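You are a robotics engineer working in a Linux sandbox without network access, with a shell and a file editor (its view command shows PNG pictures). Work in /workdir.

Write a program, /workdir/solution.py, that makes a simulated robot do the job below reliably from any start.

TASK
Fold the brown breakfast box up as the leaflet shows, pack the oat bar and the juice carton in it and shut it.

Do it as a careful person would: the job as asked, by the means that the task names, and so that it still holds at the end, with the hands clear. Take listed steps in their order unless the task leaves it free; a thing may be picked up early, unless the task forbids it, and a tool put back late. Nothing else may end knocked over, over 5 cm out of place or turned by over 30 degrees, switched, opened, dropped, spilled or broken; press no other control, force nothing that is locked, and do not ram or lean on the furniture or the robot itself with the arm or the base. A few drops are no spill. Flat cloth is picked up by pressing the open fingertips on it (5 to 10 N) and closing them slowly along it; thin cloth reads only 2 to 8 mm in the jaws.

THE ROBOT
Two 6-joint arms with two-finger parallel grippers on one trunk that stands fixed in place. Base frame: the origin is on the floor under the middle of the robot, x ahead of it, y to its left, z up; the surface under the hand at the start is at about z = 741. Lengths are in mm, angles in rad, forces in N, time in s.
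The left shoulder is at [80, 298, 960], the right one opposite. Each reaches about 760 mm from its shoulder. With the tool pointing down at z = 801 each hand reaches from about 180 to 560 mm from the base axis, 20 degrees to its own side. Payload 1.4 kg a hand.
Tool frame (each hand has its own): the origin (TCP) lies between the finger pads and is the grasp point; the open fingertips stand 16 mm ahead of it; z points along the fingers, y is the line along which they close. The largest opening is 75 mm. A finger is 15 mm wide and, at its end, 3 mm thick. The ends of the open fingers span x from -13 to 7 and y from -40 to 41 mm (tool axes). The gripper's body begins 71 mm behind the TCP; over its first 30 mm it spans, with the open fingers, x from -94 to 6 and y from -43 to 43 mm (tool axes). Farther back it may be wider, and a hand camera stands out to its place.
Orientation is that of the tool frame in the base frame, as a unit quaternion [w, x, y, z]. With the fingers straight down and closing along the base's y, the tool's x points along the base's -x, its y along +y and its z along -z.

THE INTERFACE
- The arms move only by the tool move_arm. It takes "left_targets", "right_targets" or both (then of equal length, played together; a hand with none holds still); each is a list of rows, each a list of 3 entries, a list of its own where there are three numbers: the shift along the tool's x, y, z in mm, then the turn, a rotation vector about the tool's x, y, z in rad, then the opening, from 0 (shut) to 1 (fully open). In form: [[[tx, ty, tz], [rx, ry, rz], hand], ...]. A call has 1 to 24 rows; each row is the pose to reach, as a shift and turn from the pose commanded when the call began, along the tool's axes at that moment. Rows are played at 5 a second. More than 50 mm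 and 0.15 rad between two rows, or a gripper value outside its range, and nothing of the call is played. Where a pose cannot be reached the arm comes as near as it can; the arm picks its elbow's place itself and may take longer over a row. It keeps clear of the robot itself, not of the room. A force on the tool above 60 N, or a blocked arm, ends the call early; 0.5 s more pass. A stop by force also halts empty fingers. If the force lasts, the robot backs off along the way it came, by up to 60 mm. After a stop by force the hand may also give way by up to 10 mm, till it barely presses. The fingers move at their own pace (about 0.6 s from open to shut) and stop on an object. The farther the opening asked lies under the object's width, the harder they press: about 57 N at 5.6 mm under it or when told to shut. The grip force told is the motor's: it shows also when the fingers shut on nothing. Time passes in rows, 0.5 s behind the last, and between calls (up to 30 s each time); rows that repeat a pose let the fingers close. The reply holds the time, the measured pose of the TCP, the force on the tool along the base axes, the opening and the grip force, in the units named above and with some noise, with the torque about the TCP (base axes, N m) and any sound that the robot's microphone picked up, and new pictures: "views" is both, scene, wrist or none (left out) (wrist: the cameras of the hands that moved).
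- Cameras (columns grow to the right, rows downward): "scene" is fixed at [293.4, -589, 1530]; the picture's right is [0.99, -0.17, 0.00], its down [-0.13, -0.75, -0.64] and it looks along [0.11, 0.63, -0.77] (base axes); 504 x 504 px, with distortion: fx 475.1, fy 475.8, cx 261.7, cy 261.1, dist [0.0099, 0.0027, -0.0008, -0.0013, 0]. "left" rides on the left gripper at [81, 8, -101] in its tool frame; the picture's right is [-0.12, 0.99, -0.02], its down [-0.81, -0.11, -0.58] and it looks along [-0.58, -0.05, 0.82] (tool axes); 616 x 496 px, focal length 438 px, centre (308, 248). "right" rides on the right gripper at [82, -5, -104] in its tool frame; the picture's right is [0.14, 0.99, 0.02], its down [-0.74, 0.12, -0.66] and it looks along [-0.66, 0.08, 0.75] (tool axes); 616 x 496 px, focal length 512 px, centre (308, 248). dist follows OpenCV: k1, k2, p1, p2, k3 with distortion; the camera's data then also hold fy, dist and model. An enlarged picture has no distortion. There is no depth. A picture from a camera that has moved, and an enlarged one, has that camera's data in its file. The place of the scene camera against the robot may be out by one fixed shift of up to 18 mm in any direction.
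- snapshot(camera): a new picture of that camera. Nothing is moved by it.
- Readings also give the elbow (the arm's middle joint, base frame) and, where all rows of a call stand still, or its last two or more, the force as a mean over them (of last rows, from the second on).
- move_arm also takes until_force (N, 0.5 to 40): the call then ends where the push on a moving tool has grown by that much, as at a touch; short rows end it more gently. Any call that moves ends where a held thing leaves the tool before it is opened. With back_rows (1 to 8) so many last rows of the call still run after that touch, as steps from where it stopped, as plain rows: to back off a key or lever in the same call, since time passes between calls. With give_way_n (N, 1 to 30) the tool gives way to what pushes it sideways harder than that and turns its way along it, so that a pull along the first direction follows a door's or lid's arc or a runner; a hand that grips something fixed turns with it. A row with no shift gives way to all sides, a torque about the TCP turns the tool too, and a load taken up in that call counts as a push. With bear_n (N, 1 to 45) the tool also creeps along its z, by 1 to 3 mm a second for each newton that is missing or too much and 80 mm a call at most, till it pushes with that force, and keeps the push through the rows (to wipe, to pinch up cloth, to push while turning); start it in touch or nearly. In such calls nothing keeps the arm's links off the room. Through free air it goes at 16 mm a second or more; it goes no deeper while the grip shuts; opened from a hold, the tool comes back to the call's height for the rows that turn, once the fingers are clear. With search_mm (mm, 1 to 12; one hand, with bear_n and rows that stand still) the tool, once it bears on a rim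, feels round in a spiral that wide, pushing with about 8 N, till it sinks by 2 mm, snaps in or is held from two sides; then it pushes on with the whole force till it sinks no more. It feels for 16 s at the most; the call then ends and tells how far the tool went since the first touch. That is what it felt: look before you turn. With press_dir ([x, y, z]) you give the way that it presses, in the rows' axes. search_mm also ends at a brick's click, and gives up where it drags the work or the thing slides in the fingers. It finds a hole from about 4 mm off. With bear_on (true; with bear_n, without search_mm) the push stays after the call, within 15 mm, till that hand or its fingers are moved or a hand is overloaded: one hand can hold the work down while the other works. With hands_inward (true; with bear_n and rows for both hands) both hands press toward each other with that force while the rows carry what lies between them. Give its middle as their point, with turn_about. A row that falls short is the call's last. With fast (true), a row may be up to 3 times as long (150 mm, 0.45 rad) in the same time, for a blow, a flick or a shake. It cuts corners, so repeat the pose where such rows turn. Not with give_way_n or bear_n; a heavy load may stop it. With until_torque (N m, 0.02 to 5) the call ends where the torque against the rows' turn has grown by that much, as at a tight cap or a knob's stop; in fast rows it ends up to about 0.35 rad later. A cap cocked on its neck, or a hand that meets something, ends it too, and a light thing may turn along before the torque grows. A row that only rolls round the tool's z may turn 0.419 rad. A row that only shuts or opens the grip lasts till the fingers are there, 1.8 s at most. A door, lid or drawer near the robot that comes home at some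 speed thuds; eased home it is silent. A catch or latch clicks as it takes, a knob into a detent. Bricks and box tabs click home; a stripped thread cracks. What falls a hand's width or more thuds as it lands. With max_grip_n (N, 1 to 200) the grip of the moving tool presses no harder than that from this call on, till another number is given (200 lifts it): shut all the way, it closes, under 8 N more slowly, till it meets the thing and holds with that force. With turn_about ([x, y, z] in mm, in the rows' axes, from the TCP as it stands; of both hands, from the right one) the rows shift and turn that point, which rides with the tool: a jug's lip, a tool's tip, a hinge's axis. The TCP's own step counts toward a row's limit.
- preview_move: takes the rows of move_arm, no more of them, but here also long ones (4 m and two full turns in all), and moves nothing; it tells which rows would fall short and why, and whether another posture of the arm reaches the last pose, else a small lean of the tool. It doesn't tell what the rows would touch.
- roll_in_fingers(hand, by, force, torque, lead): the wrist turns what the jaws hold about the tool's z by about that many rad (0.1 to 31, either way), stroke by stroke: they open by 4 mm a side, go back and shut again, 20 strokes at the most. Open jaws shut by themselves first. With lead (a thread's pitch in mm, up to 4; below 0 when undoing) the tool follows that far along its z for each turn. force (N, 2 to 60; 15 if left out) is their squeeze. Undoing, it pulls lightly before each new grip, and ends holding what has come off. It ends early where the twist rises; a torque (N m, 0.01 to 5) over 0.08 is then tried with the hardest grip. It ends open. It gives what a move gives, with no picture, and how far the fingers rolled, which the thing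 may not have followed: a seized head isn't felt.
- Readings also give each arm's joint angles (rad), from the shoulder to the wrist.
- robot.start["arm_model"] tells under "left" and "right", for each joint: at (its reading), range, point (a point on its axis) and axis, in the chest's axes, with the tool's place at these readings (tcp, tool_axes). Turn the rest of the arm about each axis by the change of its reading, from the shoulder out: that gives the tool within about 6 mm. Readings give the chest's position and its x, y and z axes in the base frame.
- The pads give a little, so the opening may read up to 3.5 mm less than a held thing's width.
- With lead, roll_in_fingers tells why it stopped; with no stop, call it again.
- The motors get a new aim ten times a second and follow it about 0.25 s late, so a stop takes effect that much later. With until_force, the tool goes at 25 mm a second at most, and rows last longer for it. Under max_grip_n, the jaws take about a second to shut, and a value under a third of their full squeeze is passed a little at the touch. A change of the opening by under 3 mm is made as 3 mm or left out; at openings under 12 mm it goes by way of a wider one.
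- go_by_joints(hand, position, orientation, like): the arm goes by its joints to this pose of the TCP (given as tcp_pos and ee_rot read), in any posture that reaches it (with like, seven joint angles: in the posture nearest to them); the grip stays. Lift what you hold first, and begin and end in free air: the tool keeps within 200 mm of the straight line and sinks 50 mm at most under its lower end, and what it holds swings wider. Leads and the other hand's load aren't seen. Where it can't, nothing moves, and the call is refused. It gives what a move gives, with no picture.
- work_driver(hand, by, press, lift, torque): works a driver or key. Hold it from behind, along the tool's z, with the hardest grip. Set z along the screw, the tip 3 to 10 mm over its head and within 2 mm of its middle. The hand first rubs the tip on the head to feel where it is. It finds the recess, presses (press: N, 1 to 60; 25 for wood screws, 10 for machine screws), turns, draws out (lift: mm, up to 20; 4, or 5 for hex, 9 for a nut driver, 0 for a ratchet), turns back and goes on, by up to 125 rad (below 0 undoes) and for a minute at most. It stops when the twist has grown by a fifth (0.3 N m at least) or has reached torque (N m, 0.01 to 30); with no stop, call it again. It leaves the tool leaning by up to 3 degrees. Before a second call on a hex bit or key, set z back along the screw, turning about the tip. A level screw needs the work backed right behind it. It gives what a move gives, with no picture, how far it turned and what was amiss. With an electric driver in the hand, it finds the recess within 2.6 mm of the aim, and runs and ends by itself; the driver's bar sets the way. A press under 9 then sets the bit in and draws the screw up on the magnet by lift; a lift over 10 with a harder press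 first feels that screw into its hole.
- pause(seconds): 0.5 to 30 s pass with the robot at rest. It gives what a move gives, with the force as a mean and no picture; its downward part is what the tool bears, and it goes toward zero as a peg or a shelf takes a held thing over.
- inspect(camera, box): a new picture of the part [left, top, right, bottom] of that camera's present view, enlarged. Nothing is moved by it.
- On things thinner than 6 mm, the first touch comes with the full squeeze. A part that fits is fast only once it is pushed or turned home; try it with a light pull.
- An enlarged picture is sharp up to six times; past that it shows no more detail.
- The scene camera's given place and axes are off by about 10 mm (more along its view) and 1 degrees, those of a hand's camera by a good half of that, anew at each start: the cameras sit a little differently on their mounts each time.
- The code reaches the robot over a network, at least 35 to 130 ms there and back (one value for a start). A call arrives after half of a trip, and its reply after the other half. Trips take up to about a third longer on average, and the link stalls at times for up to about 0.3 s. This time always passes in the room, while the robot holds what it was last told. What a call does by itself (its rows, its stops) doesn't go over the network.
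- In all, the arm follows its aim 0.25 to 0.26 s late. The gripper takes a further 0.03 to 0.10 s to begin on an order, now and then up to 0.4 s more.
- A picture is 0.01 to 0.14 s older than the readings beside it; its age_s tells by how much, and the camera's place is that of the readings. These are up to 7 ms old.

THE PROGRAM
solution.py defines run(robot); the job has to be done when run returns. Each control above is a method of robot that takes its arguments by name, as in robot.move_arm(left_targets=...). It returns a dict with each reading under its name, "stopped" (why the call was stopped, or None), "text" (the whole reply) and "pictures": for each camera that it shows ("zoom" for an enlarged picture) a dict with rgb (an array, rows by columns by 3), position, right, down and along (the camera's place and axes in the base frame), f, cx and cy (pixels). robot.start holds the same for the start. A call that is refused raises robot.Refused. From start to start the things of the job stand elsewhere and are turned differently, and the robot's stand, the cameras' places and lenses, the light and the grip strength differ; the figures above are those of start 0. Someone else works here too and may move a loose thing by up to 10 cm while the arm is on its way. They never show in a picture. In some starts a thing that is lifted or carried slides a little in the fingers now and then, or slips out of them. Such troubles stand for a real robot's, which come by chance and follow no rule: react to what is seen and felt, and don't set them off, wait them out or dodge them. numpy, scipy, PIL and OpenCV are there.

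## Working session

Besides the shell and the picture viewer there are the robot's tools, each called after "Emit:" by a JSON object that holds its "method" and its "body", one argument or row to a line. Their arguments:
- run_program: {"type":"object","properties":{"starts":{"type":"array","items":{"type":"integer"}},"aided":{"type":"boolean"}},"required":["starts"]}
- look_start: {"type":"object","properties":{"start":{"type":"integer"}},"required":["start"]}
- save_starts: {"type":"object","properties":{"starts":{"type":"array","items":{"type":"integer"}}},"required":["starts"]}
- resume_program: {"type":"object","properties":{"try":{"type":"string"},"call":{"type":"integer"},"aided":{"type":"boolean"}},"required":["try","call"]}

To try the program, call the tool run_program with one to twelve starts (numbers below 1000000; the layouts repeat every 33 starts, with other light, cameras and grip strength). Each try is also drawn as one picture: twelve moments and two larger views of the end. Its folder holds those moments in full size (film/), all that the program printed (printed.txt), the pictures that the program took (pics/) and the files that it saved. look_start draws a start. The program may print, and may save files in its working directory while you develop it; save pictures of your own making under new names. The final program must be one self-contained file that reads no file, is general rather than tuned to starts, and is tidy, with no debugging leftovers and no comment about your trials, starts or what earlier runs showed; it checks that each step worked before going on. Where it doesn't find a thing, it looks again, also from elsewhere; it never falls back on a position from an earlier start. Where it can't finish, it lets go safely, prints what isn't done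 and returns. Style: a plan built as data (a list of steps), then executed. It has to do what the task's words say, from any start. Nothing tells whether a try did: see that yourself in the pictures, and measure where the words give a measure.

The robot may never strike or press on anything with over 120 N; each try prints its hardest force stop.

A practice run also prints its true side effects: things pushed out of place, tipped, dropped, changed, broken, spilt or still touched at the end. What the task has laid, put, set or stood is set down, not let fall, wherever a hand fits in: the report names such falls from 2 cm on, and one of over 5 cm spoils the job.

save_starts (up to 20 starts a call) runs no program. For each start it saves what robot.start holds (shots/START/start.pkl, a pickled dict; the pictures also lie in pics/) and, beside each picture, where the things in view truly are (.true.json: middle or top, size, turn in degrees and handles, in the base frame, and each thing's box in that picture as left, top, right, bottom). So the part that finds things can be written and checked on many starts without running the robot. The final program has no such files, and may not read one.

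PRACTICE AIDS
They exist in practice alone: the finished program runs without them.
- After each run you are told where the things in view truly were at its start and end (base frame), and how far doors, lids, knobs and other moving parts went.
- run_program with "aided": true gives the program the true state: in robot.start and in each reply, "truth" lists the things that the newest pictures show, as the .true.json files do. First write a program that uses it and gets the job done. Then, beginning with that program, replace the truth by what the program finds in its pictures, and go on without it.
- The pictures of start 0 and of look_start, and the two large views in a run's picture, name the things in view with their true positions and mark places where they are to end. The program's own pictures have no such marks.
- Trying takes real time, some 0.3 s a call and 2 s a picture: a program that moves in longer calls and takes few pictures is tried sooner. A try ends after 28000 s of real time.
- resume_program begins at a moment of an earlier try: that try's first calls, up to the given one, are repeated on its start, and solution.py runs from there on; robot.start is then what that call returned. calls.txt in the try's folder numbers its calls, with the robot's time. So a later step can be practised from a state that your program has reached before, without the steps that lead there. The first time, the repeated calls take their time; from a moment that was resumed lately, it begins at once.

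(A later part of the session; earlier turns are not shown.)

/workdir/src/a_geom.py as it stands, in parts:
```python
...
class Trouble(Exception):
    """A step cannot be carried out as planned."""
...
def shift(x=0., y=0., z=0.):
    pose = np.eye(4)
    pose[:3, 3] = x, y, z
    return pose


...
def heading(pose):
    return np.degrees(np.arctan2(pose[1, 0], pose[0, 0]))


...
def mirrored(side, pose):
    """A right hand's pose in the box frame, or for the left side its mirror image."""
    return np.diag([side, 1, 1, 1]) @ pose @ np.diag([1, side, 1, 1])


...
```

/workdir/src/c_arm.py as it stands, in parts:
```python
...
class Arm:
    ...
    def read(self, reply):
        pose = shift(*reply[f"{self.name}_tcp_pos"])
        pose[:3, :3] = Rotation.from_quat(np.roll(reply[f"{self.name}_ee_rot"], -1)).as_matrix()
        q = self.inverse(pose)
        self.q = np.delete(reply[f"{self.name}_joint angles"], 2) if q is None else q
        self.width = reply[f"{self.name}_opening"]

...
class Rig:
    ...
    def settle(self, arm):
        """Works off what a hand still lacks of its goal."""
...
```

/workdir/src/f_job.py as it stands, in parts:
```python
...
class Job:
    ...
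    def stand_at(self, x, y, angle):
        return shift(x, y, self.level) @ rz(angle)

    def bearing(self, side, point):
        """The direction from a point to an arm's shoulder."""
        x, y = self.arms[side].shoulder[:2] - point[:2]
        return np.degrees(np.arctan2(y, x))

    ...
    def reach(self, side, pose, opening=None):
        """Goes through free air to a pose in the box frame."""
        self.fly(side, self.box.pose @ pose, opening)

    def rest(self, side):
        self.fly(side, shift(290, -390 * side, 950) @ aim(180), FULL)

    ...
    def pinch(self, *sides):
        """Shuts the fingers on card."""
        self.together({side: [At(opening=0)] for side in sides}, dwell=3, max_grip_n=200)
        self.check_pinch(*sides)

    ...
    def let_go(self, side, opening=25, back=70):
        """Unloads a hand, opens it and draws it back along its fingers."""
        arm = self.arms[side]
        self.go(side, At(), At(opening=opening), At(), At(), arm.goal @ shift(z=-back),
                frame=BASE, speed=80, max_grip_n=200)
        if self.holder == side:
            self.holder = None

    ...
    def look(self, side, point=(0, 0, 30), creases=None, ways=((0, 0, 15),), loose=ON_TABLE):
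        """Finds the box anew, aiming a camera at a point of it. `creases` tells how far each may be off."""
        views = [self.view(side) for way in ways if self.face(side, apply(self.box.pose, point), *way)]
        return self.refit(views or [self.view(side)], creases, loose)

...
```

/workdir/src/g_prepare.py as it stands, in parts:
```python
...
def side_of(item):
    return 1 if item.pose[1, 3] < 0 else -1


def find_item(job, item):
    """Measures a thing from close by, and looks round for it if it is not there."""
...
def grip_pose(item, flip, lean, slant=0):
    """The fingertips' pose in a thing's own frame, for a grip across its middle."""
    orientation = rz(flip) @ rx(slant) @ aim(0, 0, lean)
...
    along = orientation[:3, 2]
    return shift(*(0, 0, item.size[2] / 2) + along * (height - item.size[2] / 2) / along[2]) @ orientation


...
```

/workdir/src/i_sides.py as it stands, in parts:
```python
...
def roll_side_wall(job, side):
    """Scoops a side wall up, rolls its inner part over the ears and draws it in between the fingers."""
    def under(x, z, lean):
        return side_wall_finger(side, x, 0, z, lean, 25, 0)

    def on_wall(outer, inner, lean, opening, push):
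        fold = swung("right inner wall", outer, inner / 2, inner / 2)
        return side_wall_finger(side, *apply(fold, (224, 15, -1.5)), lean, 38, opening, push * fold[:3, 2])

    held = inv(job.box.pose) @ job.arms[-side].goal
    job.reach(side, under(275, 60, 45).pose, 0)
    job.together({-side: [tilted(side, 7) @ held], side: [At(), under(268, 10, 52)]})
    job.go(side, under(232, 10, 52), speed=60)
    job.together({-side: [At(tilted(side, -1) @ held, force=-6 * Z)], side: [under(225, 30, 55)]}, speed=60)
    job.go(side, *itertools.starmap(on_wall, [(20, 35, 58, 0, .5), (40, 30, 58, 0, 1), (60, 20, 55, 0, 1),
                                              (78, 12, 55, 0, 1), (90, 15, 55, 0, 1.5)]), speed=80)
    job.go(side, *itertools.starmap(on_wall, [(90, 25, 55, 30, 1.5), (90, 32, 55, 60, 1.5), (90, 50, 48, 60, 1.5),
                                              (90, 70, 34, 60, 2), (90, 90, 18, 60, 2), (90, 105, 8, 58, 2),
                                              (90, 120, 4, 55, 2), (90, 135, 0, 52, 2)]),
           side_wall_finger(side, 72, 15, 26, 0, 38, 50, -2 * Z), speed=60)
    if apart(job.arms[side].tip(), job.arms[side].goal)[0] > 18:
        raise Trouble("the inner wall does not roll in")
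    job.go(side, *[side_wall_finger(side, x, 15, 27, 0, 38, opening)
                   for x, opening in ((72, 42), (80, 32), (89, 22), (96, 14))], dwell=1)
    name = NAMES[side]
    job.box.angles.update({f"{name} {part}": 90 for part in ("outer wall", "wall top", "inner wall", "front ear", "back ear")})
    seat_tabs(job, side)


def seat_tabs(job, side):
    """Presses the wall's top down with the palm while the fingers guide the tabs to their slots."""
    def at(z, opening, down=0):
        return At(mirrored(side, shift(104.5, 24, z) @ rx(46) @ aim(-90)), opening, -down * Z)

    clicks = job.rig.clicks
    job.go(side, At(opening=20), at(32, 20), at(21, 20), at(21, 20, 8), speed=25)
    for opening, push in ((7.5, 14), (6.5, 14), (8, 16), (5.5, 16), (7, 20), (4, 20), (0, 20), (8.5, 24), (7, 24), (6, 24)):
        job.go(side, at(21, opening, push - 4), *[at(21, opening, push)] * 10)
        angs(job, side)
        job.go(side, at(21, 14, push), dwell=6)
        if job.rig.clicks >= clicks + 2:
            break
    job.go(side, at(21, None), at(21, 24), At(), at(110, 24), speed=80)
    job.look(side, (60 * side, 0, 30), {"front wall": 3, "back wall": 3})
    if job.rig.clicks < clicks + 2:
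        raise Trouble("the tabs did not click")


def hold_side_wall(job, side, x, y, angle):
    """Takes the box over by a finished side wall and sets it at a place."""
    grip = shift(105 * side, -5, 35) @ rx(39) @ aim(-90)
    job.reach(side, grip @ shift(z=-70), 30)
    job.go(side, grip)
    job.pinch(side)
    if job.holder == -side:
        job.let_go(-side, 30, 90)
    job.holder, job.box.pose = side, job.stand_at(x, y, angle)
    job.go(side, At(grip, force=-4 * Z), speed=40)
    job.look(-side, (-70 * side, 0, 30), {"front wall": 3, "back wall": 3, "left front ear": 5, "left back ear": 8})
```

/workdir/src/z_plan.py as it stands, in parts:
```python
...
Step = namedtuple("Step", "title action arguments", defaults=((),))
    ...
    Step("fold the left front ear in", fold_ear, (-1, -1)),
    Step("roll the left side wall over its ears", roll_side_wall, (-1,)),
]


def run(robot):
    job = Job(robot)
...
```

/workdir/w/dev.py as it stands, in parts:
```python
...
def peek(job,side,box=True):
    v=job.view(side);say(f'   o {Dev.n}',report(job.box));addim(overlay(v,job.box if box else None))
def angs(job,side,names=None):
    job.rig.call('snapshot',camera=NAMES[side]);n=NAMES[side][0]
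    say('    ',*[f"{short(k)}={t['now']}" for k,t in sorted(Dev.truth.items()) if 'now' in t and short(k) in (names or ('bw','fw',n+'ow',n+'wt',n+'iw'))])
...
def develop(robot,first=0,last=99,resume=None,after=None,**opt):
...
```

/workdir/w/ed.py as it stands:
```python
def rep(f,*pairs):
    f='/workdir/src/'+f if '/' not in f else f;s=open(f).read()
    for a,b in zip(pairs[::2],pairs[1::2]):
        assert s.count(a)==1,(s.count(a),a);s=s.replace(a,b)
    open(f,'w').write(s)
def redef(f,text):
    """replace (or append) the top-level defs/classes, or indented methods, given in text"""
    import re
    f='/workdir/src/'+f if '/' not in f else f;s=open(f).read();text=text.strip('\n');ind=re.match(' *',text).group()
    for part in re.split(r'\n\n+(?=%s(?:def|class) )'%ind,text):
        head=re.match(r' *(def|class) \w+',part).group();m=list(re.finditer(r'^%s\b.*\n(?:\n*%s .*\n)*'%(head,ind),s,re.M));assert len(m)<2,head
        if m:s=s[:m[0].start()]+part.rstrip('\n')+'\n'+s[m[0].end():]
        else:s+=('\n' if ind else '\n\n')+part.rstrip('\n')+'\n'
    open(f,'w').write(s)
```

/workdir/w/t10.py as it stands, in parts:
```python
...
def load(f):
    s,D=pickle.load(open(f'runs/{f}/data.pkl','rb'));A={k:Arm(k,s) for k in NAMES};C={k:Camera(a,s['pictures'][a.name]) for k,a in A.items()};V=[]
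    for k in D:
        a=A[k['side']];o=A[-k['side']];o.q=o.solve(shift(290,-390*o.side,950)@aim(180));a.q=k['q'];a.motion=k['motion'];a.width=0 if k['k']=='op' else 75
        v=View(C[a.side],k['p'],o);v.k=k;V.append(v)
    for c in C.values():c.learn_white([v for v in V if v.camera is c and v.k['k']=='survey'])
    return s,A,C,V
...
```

View /workdir/w/m.png

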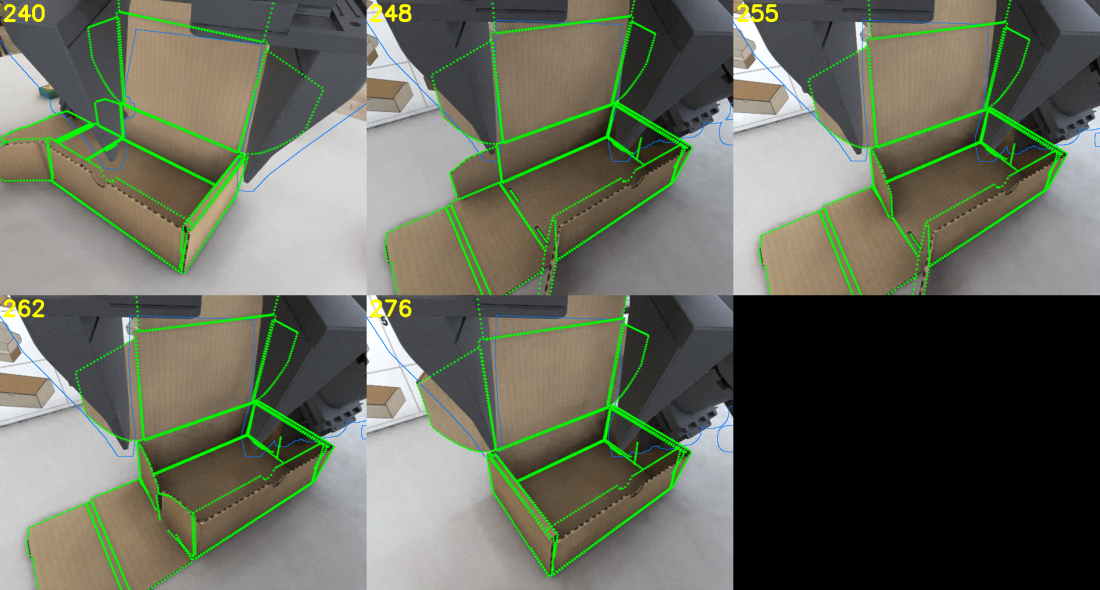

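```bash
cd /workdir && rm -rf bak/s2; cp -r src bak/s2; cat src/e_items.py src/g_prepare.py; cat w/sc.py
```

```text
class Item:
    """A thing to pack. Its pose is on the table under its middle, with x along its length."""

    CORNERS = np.array(list(itertools.product((-.5, .5), (-.5, .5), (0, 1))))
    WAYS = np.c_[cos(np.arange(0, 360, 10)), sin(np.arange(0, 360, 10))]

    def __init__(self, name, size, weight, grip, colour):
        self.name, self.weight, self.grip, self.colour = name, weight, grip, colour
        self.usual = self.size = np.array(size, float)
        self.pose = None

    def block(self):
        return Block(self.pose @ shift(z=self.size[2] / 2), self.size / 2)

    def mask(self, view):
        tones = np.log(view.raw / view.camera.white)
        return (self.colour(*cv2.split(tones)) & ~view.hidden & (view.raw.max(-1) > 25)).astype("uint8")

    def spot(self, view, level):
        """The likeliest patch of this thing's colour on the table: its merit, place and outline."""
        mask, balanced = self.mask(view), view.raw / view.camera.white
        grey = (np.ptp(np.log(balanced), axis=-1) < .17) & (balanced[..., 1] > .4)
        count, labels = cv2.connectedComponents(cv2.dilate(mask, np.ones((45, 45))))
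        found = []
        for label in np.flatnonzero(np.bincount(labels[mask > 0], minlength=count) > 150):
            hull = cv2.convexHull(np.argwhere((labels == label) & (mask > 0))[:, ::-1].astype("int32"))[:, 0]
            ground = view.on_level(hull, level + self.size[2] / 2)
            place, sides, _ = cv2.minAreaRect(ground[:, :2].astype("f"))
            ring = cv2.polylines(np.zeros_like(mask), [hull], True, 1, 30)
            ring = (cv2.fillConvexPoly(ring, hull, 0) > 0) & ~view.hidden
            fill = max(sides) / self.usual[0]
            if 130 < place[0] < 740 and abs(place[1]) < 660 and .3 < fill < 1.9 and grey[ring].mean() > .3:
                found.append((grey[ring].mean() * min(fill, 1), np.array([*place, level]), hull))
        return max(found, key=lambda entry: entry[0], default=None)

    def measure(self, views, level):
        """Fits a brick to the outlines in some views. Gives how well it fits, in mm."""
        spots = [(view, *spot[1:]) for view in views if (spot := self.spot(view, level))]
        if not spots:
            return np.inf
        sights = []
        for view, place, hull in spots:
            edge = cv2.dilate(np.pad(view.hidden[1:-1, 1:-1], 1, constant_values=1).astype("uint8"), np.ones((13, 13)))
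            outermost = hull[(hull @ self.WAYS.T).argmax(0)]
            sights.append((view, (outermost * self.WAYS).sum(1), edge[outermost[:, 1], outermost[:, 0]] > 0,
                           view.project(place)[1] / view.focal))

        def brick(values, shape):
            return shift(*values[:2], level) @ rz(values[2]), shape * (1 + values[[3, 3, 4]] / 100)

        def misfit(values, shape):
            pose, size = brick(values, shape)
            rows = [values[3:] / 2 + (values[3:] / 8) ** 5]
            for view, extent, cut, scale in sights:
                over = ((view.project(apply(pose, self.CORNERS * size))[0] @ self.WAYS.T).max(0) - extent) * scale - .5
                rows.append(np.where(over < 0, over, ~cut * over / (1 + abs(over)) ** .7))
            return np.concatenate(rows)

        fits = [(least_squares(misfit, [*spots[0][1][:2], angle, 0, 0], args=(shape,), max_nfev=30), shape)
                for shape in (self.usual, self.usual[[0, 2, 1]]) for angle in (0, 45, 90, 135)]
        best, shape = min(fits, key=lambda entry: entry[0].cost)
        self.pose, self.size = brick(best.x, shape)
        whole = sum(np.mean(~cut) for _, _, cut, _ in sights)
        return np.sqrt(np.mean(best.fun ** 2)) if whole > .85 else 9.

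    def seen_at(self, pose, view, slack):
        """Whether a view shows this thing's colour at a pose, and next to none just beside it."""
        def count(margin):
            corners = view.project(apply(pose, self.CORNERS * (self.size + (2 * margin, 2 * margin, 2))))[0]
            hull = cv2.convexHull(corners.clip(-5000, 5000).astype("int32"))
            area = cv2.fillConvexPoly(np.zeros_like(mask), hull, 1) & ~view.hidden
            return (mask & area).sum(), area.sum()

        mask = self.mask(view)
        (within, area), (near, _), (around, _) = count(0), count(slack), count(slack + 20)
        return within > .08 * area + 50 and near > .96 * around


def breakfast():
    return {"oat bar": Item("oat bar", (111, 38, 18), .4, 6, lambda r, g, b: (g - r > .17) & (g - b > .08)),
            "juice carton": Item("juice carton", (82.5, 48, 31), 1.3, 10,
                                 lambda r, g, b: (r - b > .7) & (r - g > .3) & (r > -1))}


# ------------------------------------------------------------------------------ getting ready

# For the right hand: where its camera stands and which way it looks.
SURVEY = [(350, -220, -85), (250, -350, -10), (230, -150, 15), (300, -300, 80)]
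# For the right hand: the offset of the point looked at, swing, way of the lean, lean, distance.
TOUR = [(90, 0, 90, 35, 40, 290), (90, 0, 60, 70, 20, 340), (90, 0, 90, 0, 50, 290), (0, 0, 80, 0, 30, 320),
        (0, -110, 60, -70, 50, 280), (60, 0, 90, -70, 50, 280), (0, -60, 0, -30, 10, 330), (60, 0, -90, -70, 20, 300),
        (60, 0, -90, 0, 0, 320), (90, 0, -90, 0, 40, 290), (0, -110, -90, 35, 50, 280), (0, -110, -30, 70, 50, 330),
        (0, 40, -90, 70, 55, 280)]

# For the right hand: where a thing may wait, the best place first.
ASIDE = [(585, -335), (500, -370), (400, -370), (520, -440), (400, -480)]


def survey(job, side):
    views = []
    for x, y, way in SURVEY:
        job.fly(side, shift(x + 80 * cos(way), side * (y + 80 * sin(way)), 975) @ aim(180 + side * way, 180, 3), FULL)
        views.append(job.view(side))
    job.rest(side)
    return views


def learn_the_place(job):
    """Finds the flat blank and the two things, and calibrates both arms on the blank."""
    for side in sorted(NAMES, key=lambda side: side * job.arms[side].goal[1, 3]):
        job.rest(side)
    views = {side: survey(job, side) for side in NAMES}
    for side, camera in job.cameras.items():
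        camera.learn_white(views[side])
    rough, _ = find_flat(views[1] + views[-1], shift(380, 0, 740), 280, range(-180, 180, 4))
    calibration = Calibration(list(job.cameras.values()), rough)
    middle = apply(rough, (0, 40, 0))
    for side, camera in job.cameras.items():
        for dx, dy, *way in TOUR:
            point = np.clip(middle[0], 370, 410) + dx, side * (np.clip(side * middle[1] - 60, -150, 30) + dy), 740
            if job.face(side, np.array(point), *way):
                views[side].append(job.view(side))
                calibration.add(views[side][-1])
        job.rest(side)
        camera.arm.learn_lag(views[side])
    if min(map(calibration.agreeing, job.cameras.values())) < 7:
        raise Trouble("the views of the blank do not agree")
    job.box, job.level = Box(calibration.place), calibration.place[2, 3]
    job.far = max(farthest(job.box.pose) + 8, 630)
    for arm in job.arms.values():
        arm.goal = arm.base @ arm.tool(arm.true_joints(arm.wanted)) @ TIP
    for view in views[1] + views[-1]:
        view.pose = view.camera.pose(view)
    for item in job.items.values():
        guess_item(job, item, views[1] + views[-1])


def farthest(pose):
    return max((panel.outline @ pose[0, :2]).max() for panel in PANELS.values()) + pose[0, 3]


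def guess_item(job, item, views):
    """Takes the place that the most views agree on."""
    spots = [spot for view in views if (spot := item.spot(view, job.level))]
    if spots:
        def backing(spot):
            return sum(merit * max(0, 1 - norm(place - spot[1]) / 70) for merit, place, _ in spots)
        item.pose = shift(*max(spots, key=backing)[1])
    return bool(spots)


def side_of(item):
    return 1 if item.pose[1, 3] < 0 else -1


def find_item(job, item):
    """Measures a thing from close by, and looks round for it if it is not there."""
    for _ in range(4):
        error = np.inf
        if item.pose is not None:
            side = side_of(item)
            views = [job.view(side) for swing in (55, -55) if job.face(side, item.pose[:3, 3], swing, distance=290)]
            error = item.measure(views, job.level)
        if error < 2.5:
            return
        if np.isinf(error):
            for side in NAMES:
                job.rest(side)
            guess_item(job, item, survey(job, 1) + survey(job, -1))
    raise Trouble(f"the {item.name} is not to be found")


def grip_pose(item, flip, lean, slant=0):
    """The fingertips' pose in a thing's own frame, for a grip across its middle."""
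    orientation = rz(flip) @ rx(slant) @ aim(0, 0, lean)
    height = 6.5 + .1 * lean + item.size[1] / 2 * abs(sin(slant))
    along = orientation[:3, 2]
    return shift(*(0, 0, item.size[2] / 2) + along * (height - item.size[2] / 2) / along[2]) @ orientation


def take(job, item, grip):
    """Grips a thing. Gives up, with the hand above it, if it has been moved meanwhile."""
    side, before = side_of(item), item.pose
    arm, opening = job.arms[side], min(item.size[1] + 24, FULL)
    job.fly(side, before @ grip @ shift(z=-45), opening)
    if not item.seen_at(before, job.view(side), 6):
        return False
    job.go(side, grip, frame=before, speed=50)
    job.rig.settle(arm)
    job.go(side, At(opening=0), dwell=7, max_grip_n=item.grip)
    if not holds(job, side, item):
        job.let_go(side, opening, 45)
        return False
    return True


def holds(job, side, item):
    return -8 < job.arms[side].width - item.size[1] < 14


def place_aside(job, side):
    """The best place beside the blank that it does not sweep over on its way to lying square."""
    card = np.vstack([apply(stage, RIM_POINT) for stage in squaring(job, np.linspace(0, 1, 12))])
    places = [job.stand_at(x, y * side, job.bearing(side, (x, y * side))) for x, y in ASIDE]
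    return max(places, key=lambda place: min((abs(apply(inv(place), card)[:, :2]) - (60, 26)).max(1).min(), 15))


def is_aside(job, item):
    place = place_aside(job, side_of(item))
    return apart(place, item.pose)[0] < 25 and abs(wrap(heading(item.pose) - heading(place), 180)) < 25


def way_aside(job, item, side):
    """A grip, and the places and height by which it takes a thing aside or, failing that, nearer to hand.

    A thing that can only be gripped askew is not lifted, but slid.
    """
    arm, options = job.arms[side], []
    router = Router(arm, job.arms[-side], job.blocks()[1:2], FULL)
    for flip, lean, slant in itertools.product((0, 180), (-22, -10, 5, 15, 22, 28, 35), (0, 7, -7, 14, -14, 21, -21)):
        grip, handy = grip_pose(item, flip, lean, slant), job.stand_at(440, -300 * side, 180 - flip)
        distance, angle = apart(item.pose, handy)
        goals = [(40, blend(item.pose, handy, 1 / max(1, distance / 110, angle / 60)))]
        goals += [(0, place_aside(job, side) @ rz(-flip))] * (abs(slant) < 10)
        for cost, goal in goals:
            places = [blend(item.pose, goal, share) for share in np.linspace(0, 1, 6)]
            postures = [arm.solve(place @ grip @ shift(z=-back)) for place in places for back in (0, 50)]
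            if all(q is not None and q[2] > .45 for q in postures):
                room = router.gaps(np.array(postures)).min()
                cost += 2 * abs(slant) + abs(lean - 12) / 3 + max(0, 20 - room)
                options += [(cost, grip, places, 12 * (abs(slant) < 10))] * bool(room > 0)
    if not options:
        raise Trouble(f"the {item.name} is out of reach")
    return min(options, key=lambda option: option[0])[1:]


def put_aside(job, name):
    """Moves a thing, just above the table, to where it is out of the way and easy to take."""
    item = job.items[name]
    for _ in range(7):
        find_item(job, item)
        side = side_of(item)
        if is_aside(job, item):
            return job.rest(side)
        grip, places, lift = way_aside(job, item, side)
        if take(job, item, grip):
            carried = [At(place @ shift(z=lift) @ grip, force=(0, 0, item.weight * bool(lift))) for place in places]
            job.go(side, carried[0], *carried, frame=BASE, speed=80)
            job.go(side, places[-1] @ grip, frame=BASE, speed=30)
            job.let_go(side, FULL, 50)
            item.pose = places[-1]
    raise Trouble(f"the {name} is still in the way")


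PRESS_POINTS = [(0, -95, 0), (0, 100, 0), (0, 200, 0), (0, 290, 0)] + [
    (side * x, y, 0) for side in NAMES for x, y in ((215, 0), (140, 0), (70, -95), (70, 100), (120, 210))]


def look_at_blank(job):
    views = [job.view(side) for side in NAMES
             if job.face(side, apply(job.box.pose, (0, 40, 0)) - (0, 100 * side, 0), distance=320)]
    rough, _ = find_flat(views, job.box.pose, 140, range(-40, 41, 4))
    job.adopt(Fit(Box(job.stand_at(*rough[:2, 3], heading(rough))), views, (8, 8, .01, .01, .01, 3), idle=.5))


def squaring(job, shares):
    """Poses of the blank on its way to lying square before the robot, clear of the leaflet's stand."""
    stages = [blend(job.box.pose, job.stand_at(min(job.far - 330, 325), 10, -91), share) for share in shares]
    limit = max(job.far, farthest(job.box.pose))
    return [shift(min(0, limit - farthest(stage))) @ stage for stage in stages]


def square_blank(job):
    """Slides and turns the blank under two fingertips till its lid points away from the robot."""
    for _ in range(8):
        look_at_blank(job)
        distance, angle = apart(*squaring(job, (0, 1)))
        if distance < 12 and angle < 3:
            return
        stages = squaring(job, np.linspace(0, min(1.7, 45 / max(angle, 1), 190 / distance), 6))
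        paths = {side: press_path(job, side, stages) for side in NAMES}
        for side, path in paths.items():
            job.fly(side, shift(z=25) @ path[0].pose, 0)
        job.together(paths, frame=BASE, speed=55)
        job.box = Box(stages[3])  # the blank follows the fingers only about half the way
    raise Trouble("the blank does not slide into place")


def press_path(job, side, stages):
    """Waypoints that press a fingertip on the blank, take it through the stages and lift it off."""
    def misplacement(point):
        return max(norm(apply(stage, point)[:2] - (400, stage[1, 3] * .6 - 190 * side)) for stage in stages)

    points = [apply(stage, min(PRESS_POINTS, key=misplacement)) + (0, 0, 5) for stage in stages]
    bearing = job.bearing(side, points[2])
    lean = np.interp(max(norm(point - job.arms[side].shoulder) for point in points), (380, 520), (0, 20))
    poses = [shift(*point) @ aim(bearing + 65 * side, bearing, lean) for point in points]
    press = np.array([0, 0, -3.5])
    path = [At(poses[0]), At(poses[0], force=press)]
    for pose, before, after in zip(poses, [points[0]] + points, [points[1]] + points[1:]):
        path.append(At(pose, force=press + 1.6 * unit(after - before)))
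    return path + [path[-1], At(poses[-1], force=press), At(shift(z=25) @ poses[-1])]
exec(open('/workdir/w/dev.py').read())
job=restore('069_start6',102)
def margin(side,B,poses):
    a=job.arms[side];out=(9,0)
    for P in poses:
        q=a.inverse(inv(a.base)@B@(P.pose if isinstance(P,At) else P)@inv(TIP))
        if q is None:return (-9,'far')
        m=np.r_[q-LOWEST-[0,0,.3,0,0,0],HIGHEST-q];out=min(out,(m.min(),'-+'[m.argmin()//6]+str(m.argmin()%6+1)))
    return out
def scan(side,poses,xs,ys,yaws):
    for yaw in yaws:
        for y in ys:print(yaw,y,*['%d:%5.2f%s'%(x,*margin(side,job.stand_at(x,y,yaw),poses)) for x in xs])
```

```bash
cd /workdir && python - <<'E'
import json,glob
for s in range(20):
    T={}
    for f in glob.glob(f'shots/{s}/pics/*.true.json'):
        d=json.load(open(f))
        for t in (d if isinstance(d,list) else d.get('things',d)):T[t['name']]=t
    print(s,*[f"{n[:5]} {T[n]['centre'][:2]} {T[n].get('yaw')} {T[n]['size'] if n[0]!='b' else ''}" for n in('oat bar','juice carton','brown breakfast box') if n in T])
E
cat src/d_see.py
```

```text
0 oat b [366.0, -306.0] 132.0 [111.0, 38.0, 19.0] juice [366.0, 344.0] 84.0 [48.0, 82.0, 30.0] brown [417.0, 68.0] -146.0 
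1 oat b [510.0, 419.0] -18.0 [106.0, 37.0, 17.0] juice [273.0, -47.0] -89.0 [45.0, 76.0, 31.0] brown [406.0, 180.0] -158.0 
2 oat b [495.0, 384.0] -23.0 [118.0, 41.0, 17.0] juice [586.0, -228.0] -35.0 [50.0, 85.0, 29.0] brown [425.0, 88.0] -68.0 
3 oat b [500.0, 467.0] 9.0 [115.0, 40.0, 18.0] juice [577.0, -194.0] -145.0 [49.0, 83.0, 32.0] brown [419.0, 154.0] -139.0 
4 oat b [503.0, 266.0] 84.0 [106.0, 37.0, 17.0] juice [341.0, -416.0] -1.0 [51.0, 87.0, 32.0] brown [322.0, -91.0] -95.0 
5 oat b [338.0, 349.0] 143.0 [112.0, 39.0, 18.0] juice [374.0, -335.0] 155.0 [48.0, 82.0, 29.0] brown [298.0, 51.0] -116.0 
6 oat b [398.0, 422.0] -111.0 [113.0, 39.0, 18.0] juice [639.0, -189.0] -176.0 [52.0, 88.0, 30.0] brown [405.0, 51.0] -86.0 
7 oat b [328.0, 465.0] 43.0 [107.0, 37.0, 18.0] brown [358.0, 55.0] -47.0 
8 oat b [274.0, 440.0] -49.0 [110.0, 38.0, 19.0] juice [326.0, -316.0] -115.0 [45.0, 77.0, 30.0] brown [368.0, 199.0] -149.0 
9 oat b [456.0, 507.0] -110.0 [112.0, 39.0, 17.0] juice [432.0, -228.0] -33.0 [46.0, 78.0, 31.0] brown [447.0, 127.0] -131.0 
10 oat b [482.0, 293.0] -29.0 [109.0, 38.0, 17.0] juice [363.0, -406.0] -59.0 [50.0, 85.0, 29.0] brown [376.0, -82.0] -31.0 
11 oat b [471.0, 478.0] 58.0 [111.0, 38.0, 19.0] juice [371.0, -181.0] 116.0 [46.0, 78.0, 31.0] brown [428.0, 145.0] -69.0 
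12 oat b [391.0, -240.0] -13.0 [113.0, 39.0, 19.0] juice [257.0, 445.0] 154.0 [45.0, 77.0, 29.0] brown [393.0, 104.0] -89.0 
13 oat b [434.0, 348.0] -64.0 [105.0, 36.0, 18.0] juice [430.0, -437.0] -149.0 [51.0, 88.0, 33.0] brown [352.0, -46.0] -90.0 
14 oat b [488.0, 352.0] 100.0 [113.0, 39.0, 18.0] juice [348.0, -344.0] -83.0 [46.0, 79.0, 31.0] brown [395.0, -9.0] -78.0 
15 oat b [627.0, 366.0] 53.0 [110.0, 38.0, 18.0] juice [343.0, -207.0] 122.0 [47.0, 81.0, 33.0] brown [437.0, 48.0] -135.0 
16 oat b [369.0, 262.0] -113.0 [118.0, 41.0, 18.0] juice [493.0, -380.0] 143.0 [45.0, 78.0, 32.0] brown [339.0, -93.0] -90.0 
17 oat b [318.0, 307.0] 170.0 [119.0, 41.0, 19.0] juice [439.0, -327.0] 2.0 [51.0, 88.0, 32.0] brown [303.0, -57.0] -92.0 
18 oat b [291.0, 489.0] -36.0 [108.0, 37.0, 18.0] juice [449.0, -300.0] -154.0 [52.0, 89.0, 33.0] brown [359.0, 132.0] -102.0 
19 oat b [406.0, 315.0] -179.0 [113.0, 39.0, 19.0] juice [358.0, -423.0] -161.0 [47.0, 81.0, 32.0] brown [339.0, 2.0] -72.0 


# ------------------------------------------------------------------------------------ seeing

CARD_WARMTH = .42  # log(red / blue) of the card against the grey table
# Cross-sections of a finger and of the gripper's body: z, least x, thickness.
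FINGER_SECTIONS = [(17, -6, 3.5), (-1, -10, 7), (-21, -23, 14), (-51, -66, 26), (-71, -94, 28)]


def camera_pose(picture):
    pose = shift(*picture["position"])
    pose[:3, :3] = Rotation.from_matrix(np.transpose([picture[k] for k in ("right", "down", "along")])).as_matrix()
    return pose


def sample(image, pixels):
    pixels = pixels.astype("f")
    return cv2.remap(image, pixels[..., 0], pixels[..., 1], cv2.INTER_LINEAR, borderValue=np.nan)


class Camera:
    """A hand's camera: its place on the tool, and the colour that it gives to grey things."""

    def __init__(self, arm, picture):
        self.arm, self.white = arm, np.ones(3, "f")
        self.on_tool = inv(arm.tool(arm.q)) @ camera_pose(picture)

    def pose(self, view):
        arm = self.arm
        return arm.base @ arm.tool(arm.true_joints(view.q, view.motion, view.wrench)) @ self.on_tool @ arm.mount

    def tip_to_see(self, point, orientation, distance):
        """The fingertips' pose that shows a point just above the fingers."""
        camera = orientation @ inv(TIP) @ self.on_tool
        return shift(*(point - apply(camera, unit(np.array([0, -.2, 1])) * distance))) @ orientation

    def learn_white(self, views):
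        """Takes the table's colour for grey, or the fingers' where the table is burnt out."""
        table = np.vstack([view.raw[::4, ::4][~view.hidden[::4, ::4]] for view in views])
        warmth = np.log(table[:, 0] / table[:, 2])
        table = table[abs(warmth - np.percentile(warmth, 20)) < .08]
        if np.mean(table.max(1) > 250) > .8:
            table = np.vstack([view.raw[view.hidden][::16] for view in views])
        self.white = np.median(table[table.max(1) <= 250], 0)


class View:
    """One picture of a hand's camera, with the pixels marked that the robot itself hides."""

    def __init__(self, camera, picture, other):
        arm = camera.arm
        q = arm.inverse(camera_pose(picture) @ inv(camera.on_tool))
        self.camera, self.q = camera, arm.q if q is None else q
        self.command, self.motion, self.wrench = arm.command, arm.motion, arm.wrench
        self.pose = camera.pose(self)
        self.focal, self.centre = picture["f"], np.array([picture["cx"], picture["cy"]]) - .5
        self.raw = cv2.GaussianBlur(picture["rgb"].astype("f"), (0, 0), .7) + 1
        hidden = np.zeros(self.raw.shape[:2], "uint8")
        tool = self.pose @ inv(camera.on_tool @ arm.mount)
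        hulls = [list(itertools.product((-94, 12), (-60, 60), (-68, -85)))]
        for jaw, pair in itertools.product((1, -1), zip(FINGER_SECTIONS, FINGER_SECTIONS[1:])):
            hulls.append([(x, jaw * (arm.width / 2 + y), z) for z, back, thick in pair
                          for x in (back, 7) for y in (-1, thick)])
        for hull in hulls:
            pixels = self.project(apply(tool, hull))[0].clip(-5000, 5000)
            cv2.fillConvexPoly(hidden, cv2.convexHull(pixels.astype("int32")), 1)
        for pixel, depth, radius in zip(*self.project(other.balls(other.q, other.width)), BALLS[:, 4]):
            if depth > radius and abs(pixel).max() < 2000:
                cv2.circle(hidden, pixel.astype(int), int(1.15 * radius * self.focal / depth), 1, -1)
        self.hidden = cv2.dilate(hidden, np.ones((13, 13))) > 0

    def moved(self, change):
        view = copy.copy(self)
        view.pose = self.pose @ change
        return view

    def project(self, points):
        local = (points - self.pose[:3, 3]) @ self.pose[:3, :3]
        return local[..., :2] / np.maximum(local[..., 2:], 1) * self.focal + self.centre, local[..., 2]

    def rays(self, pixels):
        return np.c_[(pixels - self.centre) / self.focal, np.ones(len(pixels))] @ self.pose[:3, :3].T

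    def on_level(self, pixels, height):
        rays = self.rays(pixels)
        return self.pose[:3, 3] + rays * ((height - self.pose[2, 3]) / np.minimum(rays[:, 2:], -.01))

    def card(self):
        """For each pixel 1 where it shows card, 0 where it doesn't, and NaN where it is hidden."""
        red, green, blue = cv2.split(self.raw / self.camera.white)
        warmth = np.log(red / blue)
        card = (warmth / CARD_WARMTH - .5) * 1.6 + .5
        burnt = (self.raw[..., 0] > 251) * np.minimum((253 - self.raw[..., 2]) / 16, warmth / .07)
        card = np.maximum(card, burnt).clip(0, 1) * (red > .95 * green).astype("f")
        card[self.hidden | (self.raw.max(-1) < 14)] = np.nan
        return card

    def darkness(self):
        """How much darker each pixel is than the ground around it, as on slots and cut edges."""
        grey = cv2.GaussianBlur(self.raw[..., 1], (0, 0), .8)
        dark = 1 - grey / cv2.morphologyEx(grey, cv2.MORPH_CLOSE, np.ones((17, 17)))
        dark[self.hidden] = np.nan
        return dark


def blank_map():
    """The flat blank at two cells a millimetre, each cell holding its panel's number plus one."""
    cells = np.zeros((1400, 1400), "uint8")
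    for number, panel in enumerate(PANELS.values(), 1):
        cv2.fillPoly(cells, [np.round((panel.outline + 350) * 32).astype("int32")], number, shift=4)
    return cells


def rim_samples(step=3.5):
    """Points along all panels' edges: the panel's number, the point, and the outward direction."""
    rows = []
    for number, panel in enumerate(PANELS.values()):
        for start, end in zip(panel.outline, np.roll(panel.outline, -1, 0)):
            count, (x, y) = int(norm(end - start) / step), unit(end - start)
            rows += [(number, *(start + (end - start) * (k + .5) / count), 0, y, -x, 0) for k in range(count)]
    rows = np.array(rows)
    return rows[:, 0].astype(int), rows[:, 1:4], rows[:, 4:]


BLANK = blank_map()
RIM_PANEL, RIM_POINT, RIM_OUTWARD = rim_samples()
SLOT_POINT = np.array([(x, y * s, THICK - .5) for x in (-101.5, 101.5) for s in (-1, 1) for y in range(25, 47, 3)])
MOVES_WITH = np.array([[hangs_on(name, other) for other in CREASES] for name in PANELS])


def ray_lengths(panels, origin, rays):
    """How far each ray runs till it meets each of the panels; infinite where it misses."""
    lengths = np.full((len(rays), len(panels)), np.inf)
    for column, (name, pose) in enumerate(panels.items()):
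        start, way = (origin - pose[:3, 3]) @ pose[:3, :3], rays @ pose[:3, :3] + 1e-12
        outline = PANELS[name].outline
        low, high = (np.r_[outline.min(0), 0] - start) / way, (np.r_[outline.max(0), THICK] - start) / way
        near, far = np.minimum(low, high).T, np.maximum(low, high).T
        enter, leave = np.maximum(np.maximum(*near[:2]), near[2]), np.minimum(np.minimum(*far[:2]), far[2])
        through = np.flatnonzero((enter < leave) & (enter > 0))
        cell = np.round((start + way[through] * (enter + leave)[through, None] / 2 + 350) * 2).astype(int)
        hit = through[BLANK[cell[:, 1], cell[:, 0]] > 0]
        lengths[hit, column] = enter[hit]
    return lengths


def find_flat(views, guess, reach, turns):
    """Lays the blank's shape over the views seen from above. Gives its best pose near a guess."""
    cell, half = 5, 350
    axis = np.arange(-half - reach, half + reach + 1, cell)
    ground = apply(guess, np.dstack([*np.meshgrid(axis, axis), np.full((len(axis),) * 2, THICK)]))
    votes = np.array([sample(view.card(), view.project(ground)[0]) - .5 for view in views])
    votes = np.nansum(votes, 0) / np.maximum(np.isfinite(votes).sum(0), 1)
    shape = cv2.resize((BLANK > 0).astype("f"), (141, 141), interpolation=cv2.INTER_AREA)
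    found = []
    for angle in turns:
        turned = cv2.warpAffine(shape, cv2.getRotationMatrix2D((70, 70), -float(angle), 1), (141, 141))
        _, score, _, place = cv2.minMaxLoc(cv2.matchTemplate(votes.astype("f"), turned, cv2.TM_CCORR))
        found.append((2 * score / shape.sum(), angle, place))
    score, angle, place = max(found)
    return guess @ shift(*(np.array(place) * cell - reach)) @ rz(angle), score


class Fit:
    """Fits the folding box to the card's outline and to the floor's slots in some views.

    `loose` holds how far the box's pose may be off (x, y, z in mm, then turns in degrees), and
    `creases` the same for those creases that may have moved.
    """

    OFFSETS = np.arange(-44., 45)
    VIEW_ERRORS = (.6, .6, .6, .2, .2, .2, .4)  # a camera's shift and turn, and the outline's bias

    def __init__(self, box, views, loose, creases=None, idle=1.):
        self.start, self.views = box, views
        self.cues = [(view.card(), view.darkness()) for view in views]
        spread = np.r_[loose, [(creases or {}).get(name, idle) for name in CREASES], self.VIEW_ERRORS * len(views)]
        self.change, self.covariance = np.zeros(len(spread)), np.zeros((len(spread),) * 2)
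        for share in (1, .7, .45, .3, .18, .1, .05, .02, 0, 0):
            self.step(spread, self.covariance + np.diag(share * spread) ** 2)
        self.box = self.moved_box()

    def moved_box(self):
        angles = {name: self.start.angles[name] + change for name, change in zip(CREASES, self.change[6:])}
        return Box(self.start.pose @ shift(*self.change[:3]) @ turn(np.radians(self.change[3:6])), angles)

    def step(self, spread, doubt):
        box = self.moved_box()
        found = [self.match(box, number, doubt) for number in range(len(self.views))]
        slopes, misses, scales, self.panel = (np.concatenate(column) for column in zip(*found))
        self.agrees = abs(misses) < 2.5 * np.minimum(scales, 1.5)
        seen = np.isfinite(misses)
        slopes, misses, scales, update = slopes[seen], misses[seen], scales[seen], np.zeros(len(spread))
        for tighten in (1.5, .8, .5):
            left = (misses - slopes @ update) / np.maximum(scales * tighten, .7)
            weighted = slopes.T / (1 + left ** 2) / (2.5 * scales) ** 2
            self.covariance = inv(weighted @ slopes + np.diag(spread ** -2))
            update = self.covariance @ (weighted @ misses - self.change / spread ** 2)
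        self.change += update

    @staticmethod
    def landmarks(panels, eye):
        """The points of the box's outline and of its slots, with the direction that they run in."""
        poses = np.array(list(panels.values()))[RIM_PANEL]
        points = np.einsum("nij,nj->ni", poses[:, :3, :3], RIM_POINT) + poses[:, :3, 3]
        outward, up = np.einsum("nij,nj->ni", poses[:, :3, :3], RIM_OUTWARD), poses[:, :3, 2]
        from_above, from_outside = (((eye - points) * axis).sum(1, keepdims=True) > 0 for axis in (up, outward))
        points = np.vstack([points + THICK * up * (from_above != from_outside), apply(panels["floor"], SLOT_POINT)])
        along = np.vstack([np.cross(up, outward) * (2 * from_above - 1), 0 * SLOT_POINT + panels["floor"][:3, 1]])
        return points, along, np.r_[RIM_PANEL, np.zeros(len(SLOT_POINT), int)], np.arange(len(points)) < len(RIM_PANEL)

    def match(self, box, number, doubt):
        """Seeks each landmark across its own direction in one view."""
        view, panels = self.views[number], box.panels()
        own = slice(22 + 7 * number, 29 + 7 * number)
        error = self.change[own]
        view = view.moved(shift(*error[:3]) @ turn(np.radians(error[3:6])))
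        eye = view.pose[:3, 3]
        points, along, panel, rim = self.landmarks(panels, eye)
        pixels, depth = view.project(points)
        across = unit(view.project(points + along)[0] - pixels) @ [[0, 1], [-1, 0]]
        shown = np.flatnonzero((depth > 40) & (abs(pixels - view.centre) < view.centre - 4).all(1))
        beside = ray_lengths(panels, eye, view.rays((pixels + 2 * across * rim[:, None])[shown])).min(1)
        beyond = ray_lengths(panels, eye, view.rays((pixels + 7 * across)[shown])).min(1)
        shown = shown[np.where(rim[shown], np.isinf(np.minimum(beside, beyond)), beside > depth[shown] - 4)]
        points, pixels, depth, across, panel, rim = (v[shown] for v in (points, pixels, depth, across, panel, rim))
        if not len(shown):
            return np.zeros((0, len(doubt))), depth, depth, panel

        pull = np.c_[across * view.focal, -(across * (pixels - view.centre)).sum(1)] / depth[:, None]
        pull = pull @ view.pose[:3, :3].T
        slopes = np.zeros((len(points), len(doubt)))
        slopes[:, :6] = self.pose_slopes(box.pose, points, pull)
        slopes[:, own] = np.c_[-self.pose_slopes(view.pose, points, pull), rim]
        for column, name in enumerate(CREASES):
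            point, axis = crease(name)
            twist = np.cross(points - apply(panels[name], point), pull) @ panels[name][:3, :3] @ axis
            slopes[:, 6 + column] = np.radians(twist) * MOVES_WITH[panel, column]
        scales = np.sqrt((slopes @ doubt * slopes).sum(1) + .5 + (.25 * view.focal / depth) ** 2)

        lines = pixels[:, None] + across[:, None] * (self.OFFSETS + (error[6] - .4) * rim[:, None])[..., None]
        card, dark = (sample(cue, lines) for cue in self.cues[number])
        width = len(self.OFFSETS) - 6
        edge = sum(card[:, 3 - k:][:, :width] - card[:, 3 + k:][:, :width] for k in (1, 2, 3)) / 3
        line = sum(dark[:, k:][:, :width] * weight for k, weight in enumerate((1, 2, 3, 4, 3, 2, 1))) / 9
        answer, offsets = np.where(rim[:, None], edge, line), self.OFFSETS[3:-3]
        clear = np.isfinite(answer[:, width // 2])
        answer = np.nan_to_num(answer, nan=9)
        before, here, after = answer[:, :-2], answer[:, 1:-1], answer[:, 2:]
        reach = abs(offsets[1:-1]) / (2.5 * scales[:, None] + 2)
        merit = ((here >= before) & (here > after) & (here > .4) & (here < 9) & (reach < 1)) * (here - .3 * reach)
        rows, best = np.arange(len(points)), merit.argmax(1)
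        before, here, after = before[rows, best], here[rows, best], after[rows, best]
        misses = offsets[1 + best] + (after - before) / np.maximum(4 * here - 2 * before - 2 * after, 1e-3)
        misses[merit[rows, best] <= 0] = np.nan
        keep = clear | np.isfinite(misses)
        return slopes[keep], misses[keep], scales[keep], panel[keep]

    @staticmethod
    def pose_slopes(pose, points, pull):
        return np.c_[pull @ pose[:3, :3], np.radians(np.cross(points - pose[:3, 3], pull) @ pose[:3, :3])]

    def support(self, name="floor"):
        """The share of the landmarks in sight, on a panel and on all that hang on it, that were found."""
        chosen = np.array([hangs_on(panel, name) for panel in PANELS])[self.panel]
        return self.agrees[chosen].sum() / max(chosen.sum(), 8)

    def doubt(self, name):
        return np.sqrt(np.diag(self.covariance)[6 + CREASES.index(name)])


class Calibration:
    """Finds the arms' errors and the flat blank's place from many views of the blank."""

    SPREAD = np.r_[[6] * 3, 12, 4, 4, [10] * 3, 4, 4, 9, [15] * 3, [45] * 3, .7, 1.2, 3, 1, 2]

    def __init__(self, cameras, guess):
        self.cameras, self.guess, self.place = cameras, guess, guess
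        self.sightings, self.values = [], np.zeros(50)

    def add(self, view):
        """Fits the blank in a view and, if it fits, solves anew."""
        view.pose = view.camera.pose(view)
        rough, _ = find_flat([view], self.place, 50, np.arange(-10, 11, 2))
        fit = max((Fit(Box(pose), [view], (10, 10, 15, 4, 4, 3), idle=.01) for pose in (self.place, rough)),
                  key=lambda fit: fit.agrees.sum())
        if fit.support() > .6 and fit.agrees.sum() > 50:
            weight = np.linalg.cholesky(inv(fit.covariance[:6, :6])).T
            self.sightings.append((view, inv(view.pose) @ fit.box.pose, weight))
            self.solve()
        return fit

    def misfits(self, values):
        self.place = self.guess @ shift(*values[:3]) @ rz(values[3])
        for camera, errors in zip(self.cameras, values[4:].reshape(2, -1)):
            camera.arm.set_errors(errors)
        rows = []
        for view, seen, weight in self.sightings:
            error = inv(self.place) @ view.camera.pose(view) @ seen
            rows.append(weight @ np.r_[error[:3, 3], np.degrees(rotvec(error))])
        return np.array(rows)

    def solve(self):
        spread = np.r_[100, 100, 30, 20, self.SPREAD, self.SPREAD]
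        rows = self.misfits(self.values)
        slopes = np.stack([(self.misfits(self.values + .1 * step) - rows) * 10 for step in np.eye(50)], -1)
        weights = np.ones(len(rows))
        for _ in range(6):
            weighted = slopes * weights[:, None, None]
            update = -np.linalg.solve(np.einsum("nki,nkj->ij", weighted, slopes) + np.diag(spread ** -2.),
                                      np.einsum("nki,nk->i", weighted, rows) + self.values / spread ** 2)
            weights = 1 / (1 + (norm(rows + slopes @ update, axis=1) / 4) ** 4)
        self.values = self.values + update
        self.misfits(self.values)

    def agreeing(self, camera):
        """How many of a camera's sightings the solution explains."""
        if not self.sightings:
            return 0
        misfits = norm(self.misfits(self.values), axis=1)
        return sum(view.camera is camera and misfit < 5 for (view, _, _), misfit in zip(self.sightings, misfits))


def search(box, views, steps):
    """Moves the box and its creases, coarse to fine, till it best covers the card in the views.

    `steps` maps "x", "y", "turn" and crease names to their first step.
    """
    pixels = np.mgrid[4:616:10, 4:496:10].reshape(2, -1).T
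    probes = []
    for view in views:
        vote = view.card()[pixels[:, 1], pixels[:, 0]] - .5
        on_table = (abs(view.on_level(pixels, box.pose[2, 3])[:, :2] - (440, 0)) < (220, 460)).all(1)
        vote = np.where(on_table | (vote < 0), vote, vote / 3)
        probes.append((view.pose[:3, 3], view.rays(pixels[np.isfinite(vote)]), vote[np.isfinite(vote)]))

    def changed(change):
        pose = box.pose @ shift(change.get("x", 0), change.get("y", 0)) @ rz(change.get("turn", 0))
        return Box(pose, {name: angle + change.get(name, 0) for name, angle in box.angles.items()})

    def cover(change):
        panels = changed(change).panels()
        score = sum(vote[np.isfinite(ray_lengths(panels, eye, rays)).any(1)].sum() for eye, rays, vote in probes)
        return score - .2 * sum((value / steps[name]) ** 2 for name, value in change.items())

    best = dict.fromkeys(steps, 0.)
    for scale, count in ((1, 3), (1, 2), (.5, 2), (.5, 1), (.25, 1)):
        for name, step in steps.items():
            best = max(({**best, name: best[name] + k * scale * step} for k in range(-count, count + 1)), key=cover)
    return changed(best)
```

```bash
cd /workdir && sed -i 's/side_of(item)/side_of(job, item)/' src/g_prepare.py && python - <<'E'
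exec(open('w/ed.py').read())
rep('g_prepare.py','return 1 if item.pose[1, 3] < 0 else -1','return 1 if item.pose[1, 3] < job.box.pose[1, 3] else -1')
rep('i_sides.py','''        angs(job, side)
''','','''    job.box.angles.update({f"{name} {part}": 90 for part in ("outer wall", "wall top", "inner wall", "front ear", "back ear")})
''','''    job.box.angles.update({f"{name} {part}": 90 for part in ("outer wall", "wall top", "inner wall", "front ear", "back ear")})
    job.box.angles["front wall"] = 88.5
''','''    job.look(side, (60 * side, 0, 30), {"front wall": 3, "back wall": 3})
''','''    job.look(side, (60 * side, 0, 30))
''')
redef('i_sides.py','''
def hold_side_wall(job, side, x, y, angle):
    """Takes the box over by a finished side wall and sets it at a place."""
    grip = shift(105 * side, -5, 35) @ rx(39) @ aim(-90)
    if job.holder != side:
        job.reach(side, grip @ shift(z=-70), 30)
        job.go(side, grip)
        job.pinch(side)
        if job.holder:
            job.let_go(-side, 30, 90)
        job.holder = side
    job.rest(-side)
    job.box.pose = job.stand_at(x, y, angle)
    job.go(side, At(grip, force=-4 * Z), speed=40)
    job.look(-side, (-70 * side, 0, 30), {"back wall": 2})
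''')
open('src/j_pack.py','w').write('''

# ----------------------------------------------------------------------------------- packing

def pack(job, name, y, roll):
    """Lays a thing lengthwise in the box, at its own hand's end, while the other hand holds the box.

    The thing goes in rolled toward the front by `roll`, which keeps the hand off the open lid.
    """
    item = job.items[name]
    side = side_of(job, item)
    arm = job.arms[side]
    hold_side_wall(job, -side, 450, 90 * side, -90 - 25 * side)
    find_item(job, item)
    flip = 180 * (cos(heading(item.pose) - job.bearing(side, item.pose[:3, 3])) < 0)
    grip = grip_pose(item, flip, 20)
    if not take(job, item, grip):
        raise Trouble(f"the {name} was not taken")

    def at(x, y, z, roll=0):
        pose = shift(side * x, y, z + item.size[1] / 2 * abs(sin(roll))) @ rx(roll) @ rz(90 - 90 * side - flip)
        return At(pose @ grip, force=item.weight * Z)

    x = 91 - item.size[0] / 2
    job.go(side, At(shift(z=15) @ inv(job.box.pose) @ arm.goal, force=item.weight * Z), speed=50)
    job.go(side, at(270, 50, 20), at(250, -15, 30), at(190, -15, 90, roll), at(x, 0, 90, roll), speed=100)
    peek(job, side)
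    job.go(side, at(x, 0, 70, roll), at(x, y, 20, roll), speed=50)
    job.rig.settle(arm)
    job.go(side, at(x, y, THICK, roll).pose, speed=30)
    peek(job, side)
    job.go(side, At(opening=arm.width + 9), dwell=3, max_grip_n=200)
    job.go(side, arm.goal @ shift(z=-100), speed=60)
    item.pose = job.box.pose @ shift(side * x, y, THICK)
    peek(job, side)
    job.look(side, (0, 0, 20))


def push_back(job, name):
    """Pushes a packed thing to the back wall, to make room before it."""
    item = job.items[name]
    side = side_of(job, item)
    x = (inv(job.box.pose) @ item.pose)[0, 3]

    def at(y, z):
        return shift(x, y, z) @ rx(np.interp(y, (-20, 25), (0, 12))) @ mirrored(side, aim(0, 0, 20))

    job.reach(side, at(-20, 90), 0)
    job.go(side, at(-20, 10), speed=80)
    job.go(side, at(59 - item.size[1], 10), at(-5, 12), at(-20, 90), speed=50)
    job.look(side, (0, 0, 20))
''')
rep('z_plan.py','''roll_side_wall, (-1,)),
''','''roll_side_wall, (-1,)),
    Step("pack the oat bar", pack, ("oat bar", 22, 14)),
    Step("push the oat bar to the back", push_back, ("oat bar",)),
    Step("pack the juice carton", pack, ("juice carton", -13, 0)),
''')
E
cat > solution.py <<'E'
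exec(open('/workdir/w/dev.py').read())
def fix(job):job.box.angles['front wall']=88.5
def run(robot):develop(robot,first=16,resume=('077',276),keep=1,items=0,before=fix)
E
python w/dry.py
```

```text
== 276: 16 pack the oat bar
  gap 278 r ['hold_side_wall:103'] fw:-11f58@0.0 rfe:-8f41@0.9 rbe:6f2@1.0 row:-8f41@1.0 rwt:-8f41@0.9 riw:-8f41@0.9
   # 280 0.94/253 moved [-0.3 -0.   0.1] 0.2  fw=89
   i 284 oat bar 0.3 [581.  337.1] -175 [113.   38.7  18.1] 
  gap 287 l ['take:106'] table:7f2@1.0
  gap 288 l ['take:108'] table:7f2@0.1 oat:-2f10@0.1
  gap 289 l ['pack:25'] oat:-2f7@0.2
  gap 290 l ['pack:26'] oat:4f2@0.0
   o 292 
   o 295 
  gap 296 l ['pack:32'] f:5f2@0.1
TROUBLE 296 the left arm cannot reach [ 476. -116.  881.] ['pack:33', 'go:47', 'together:51']
```

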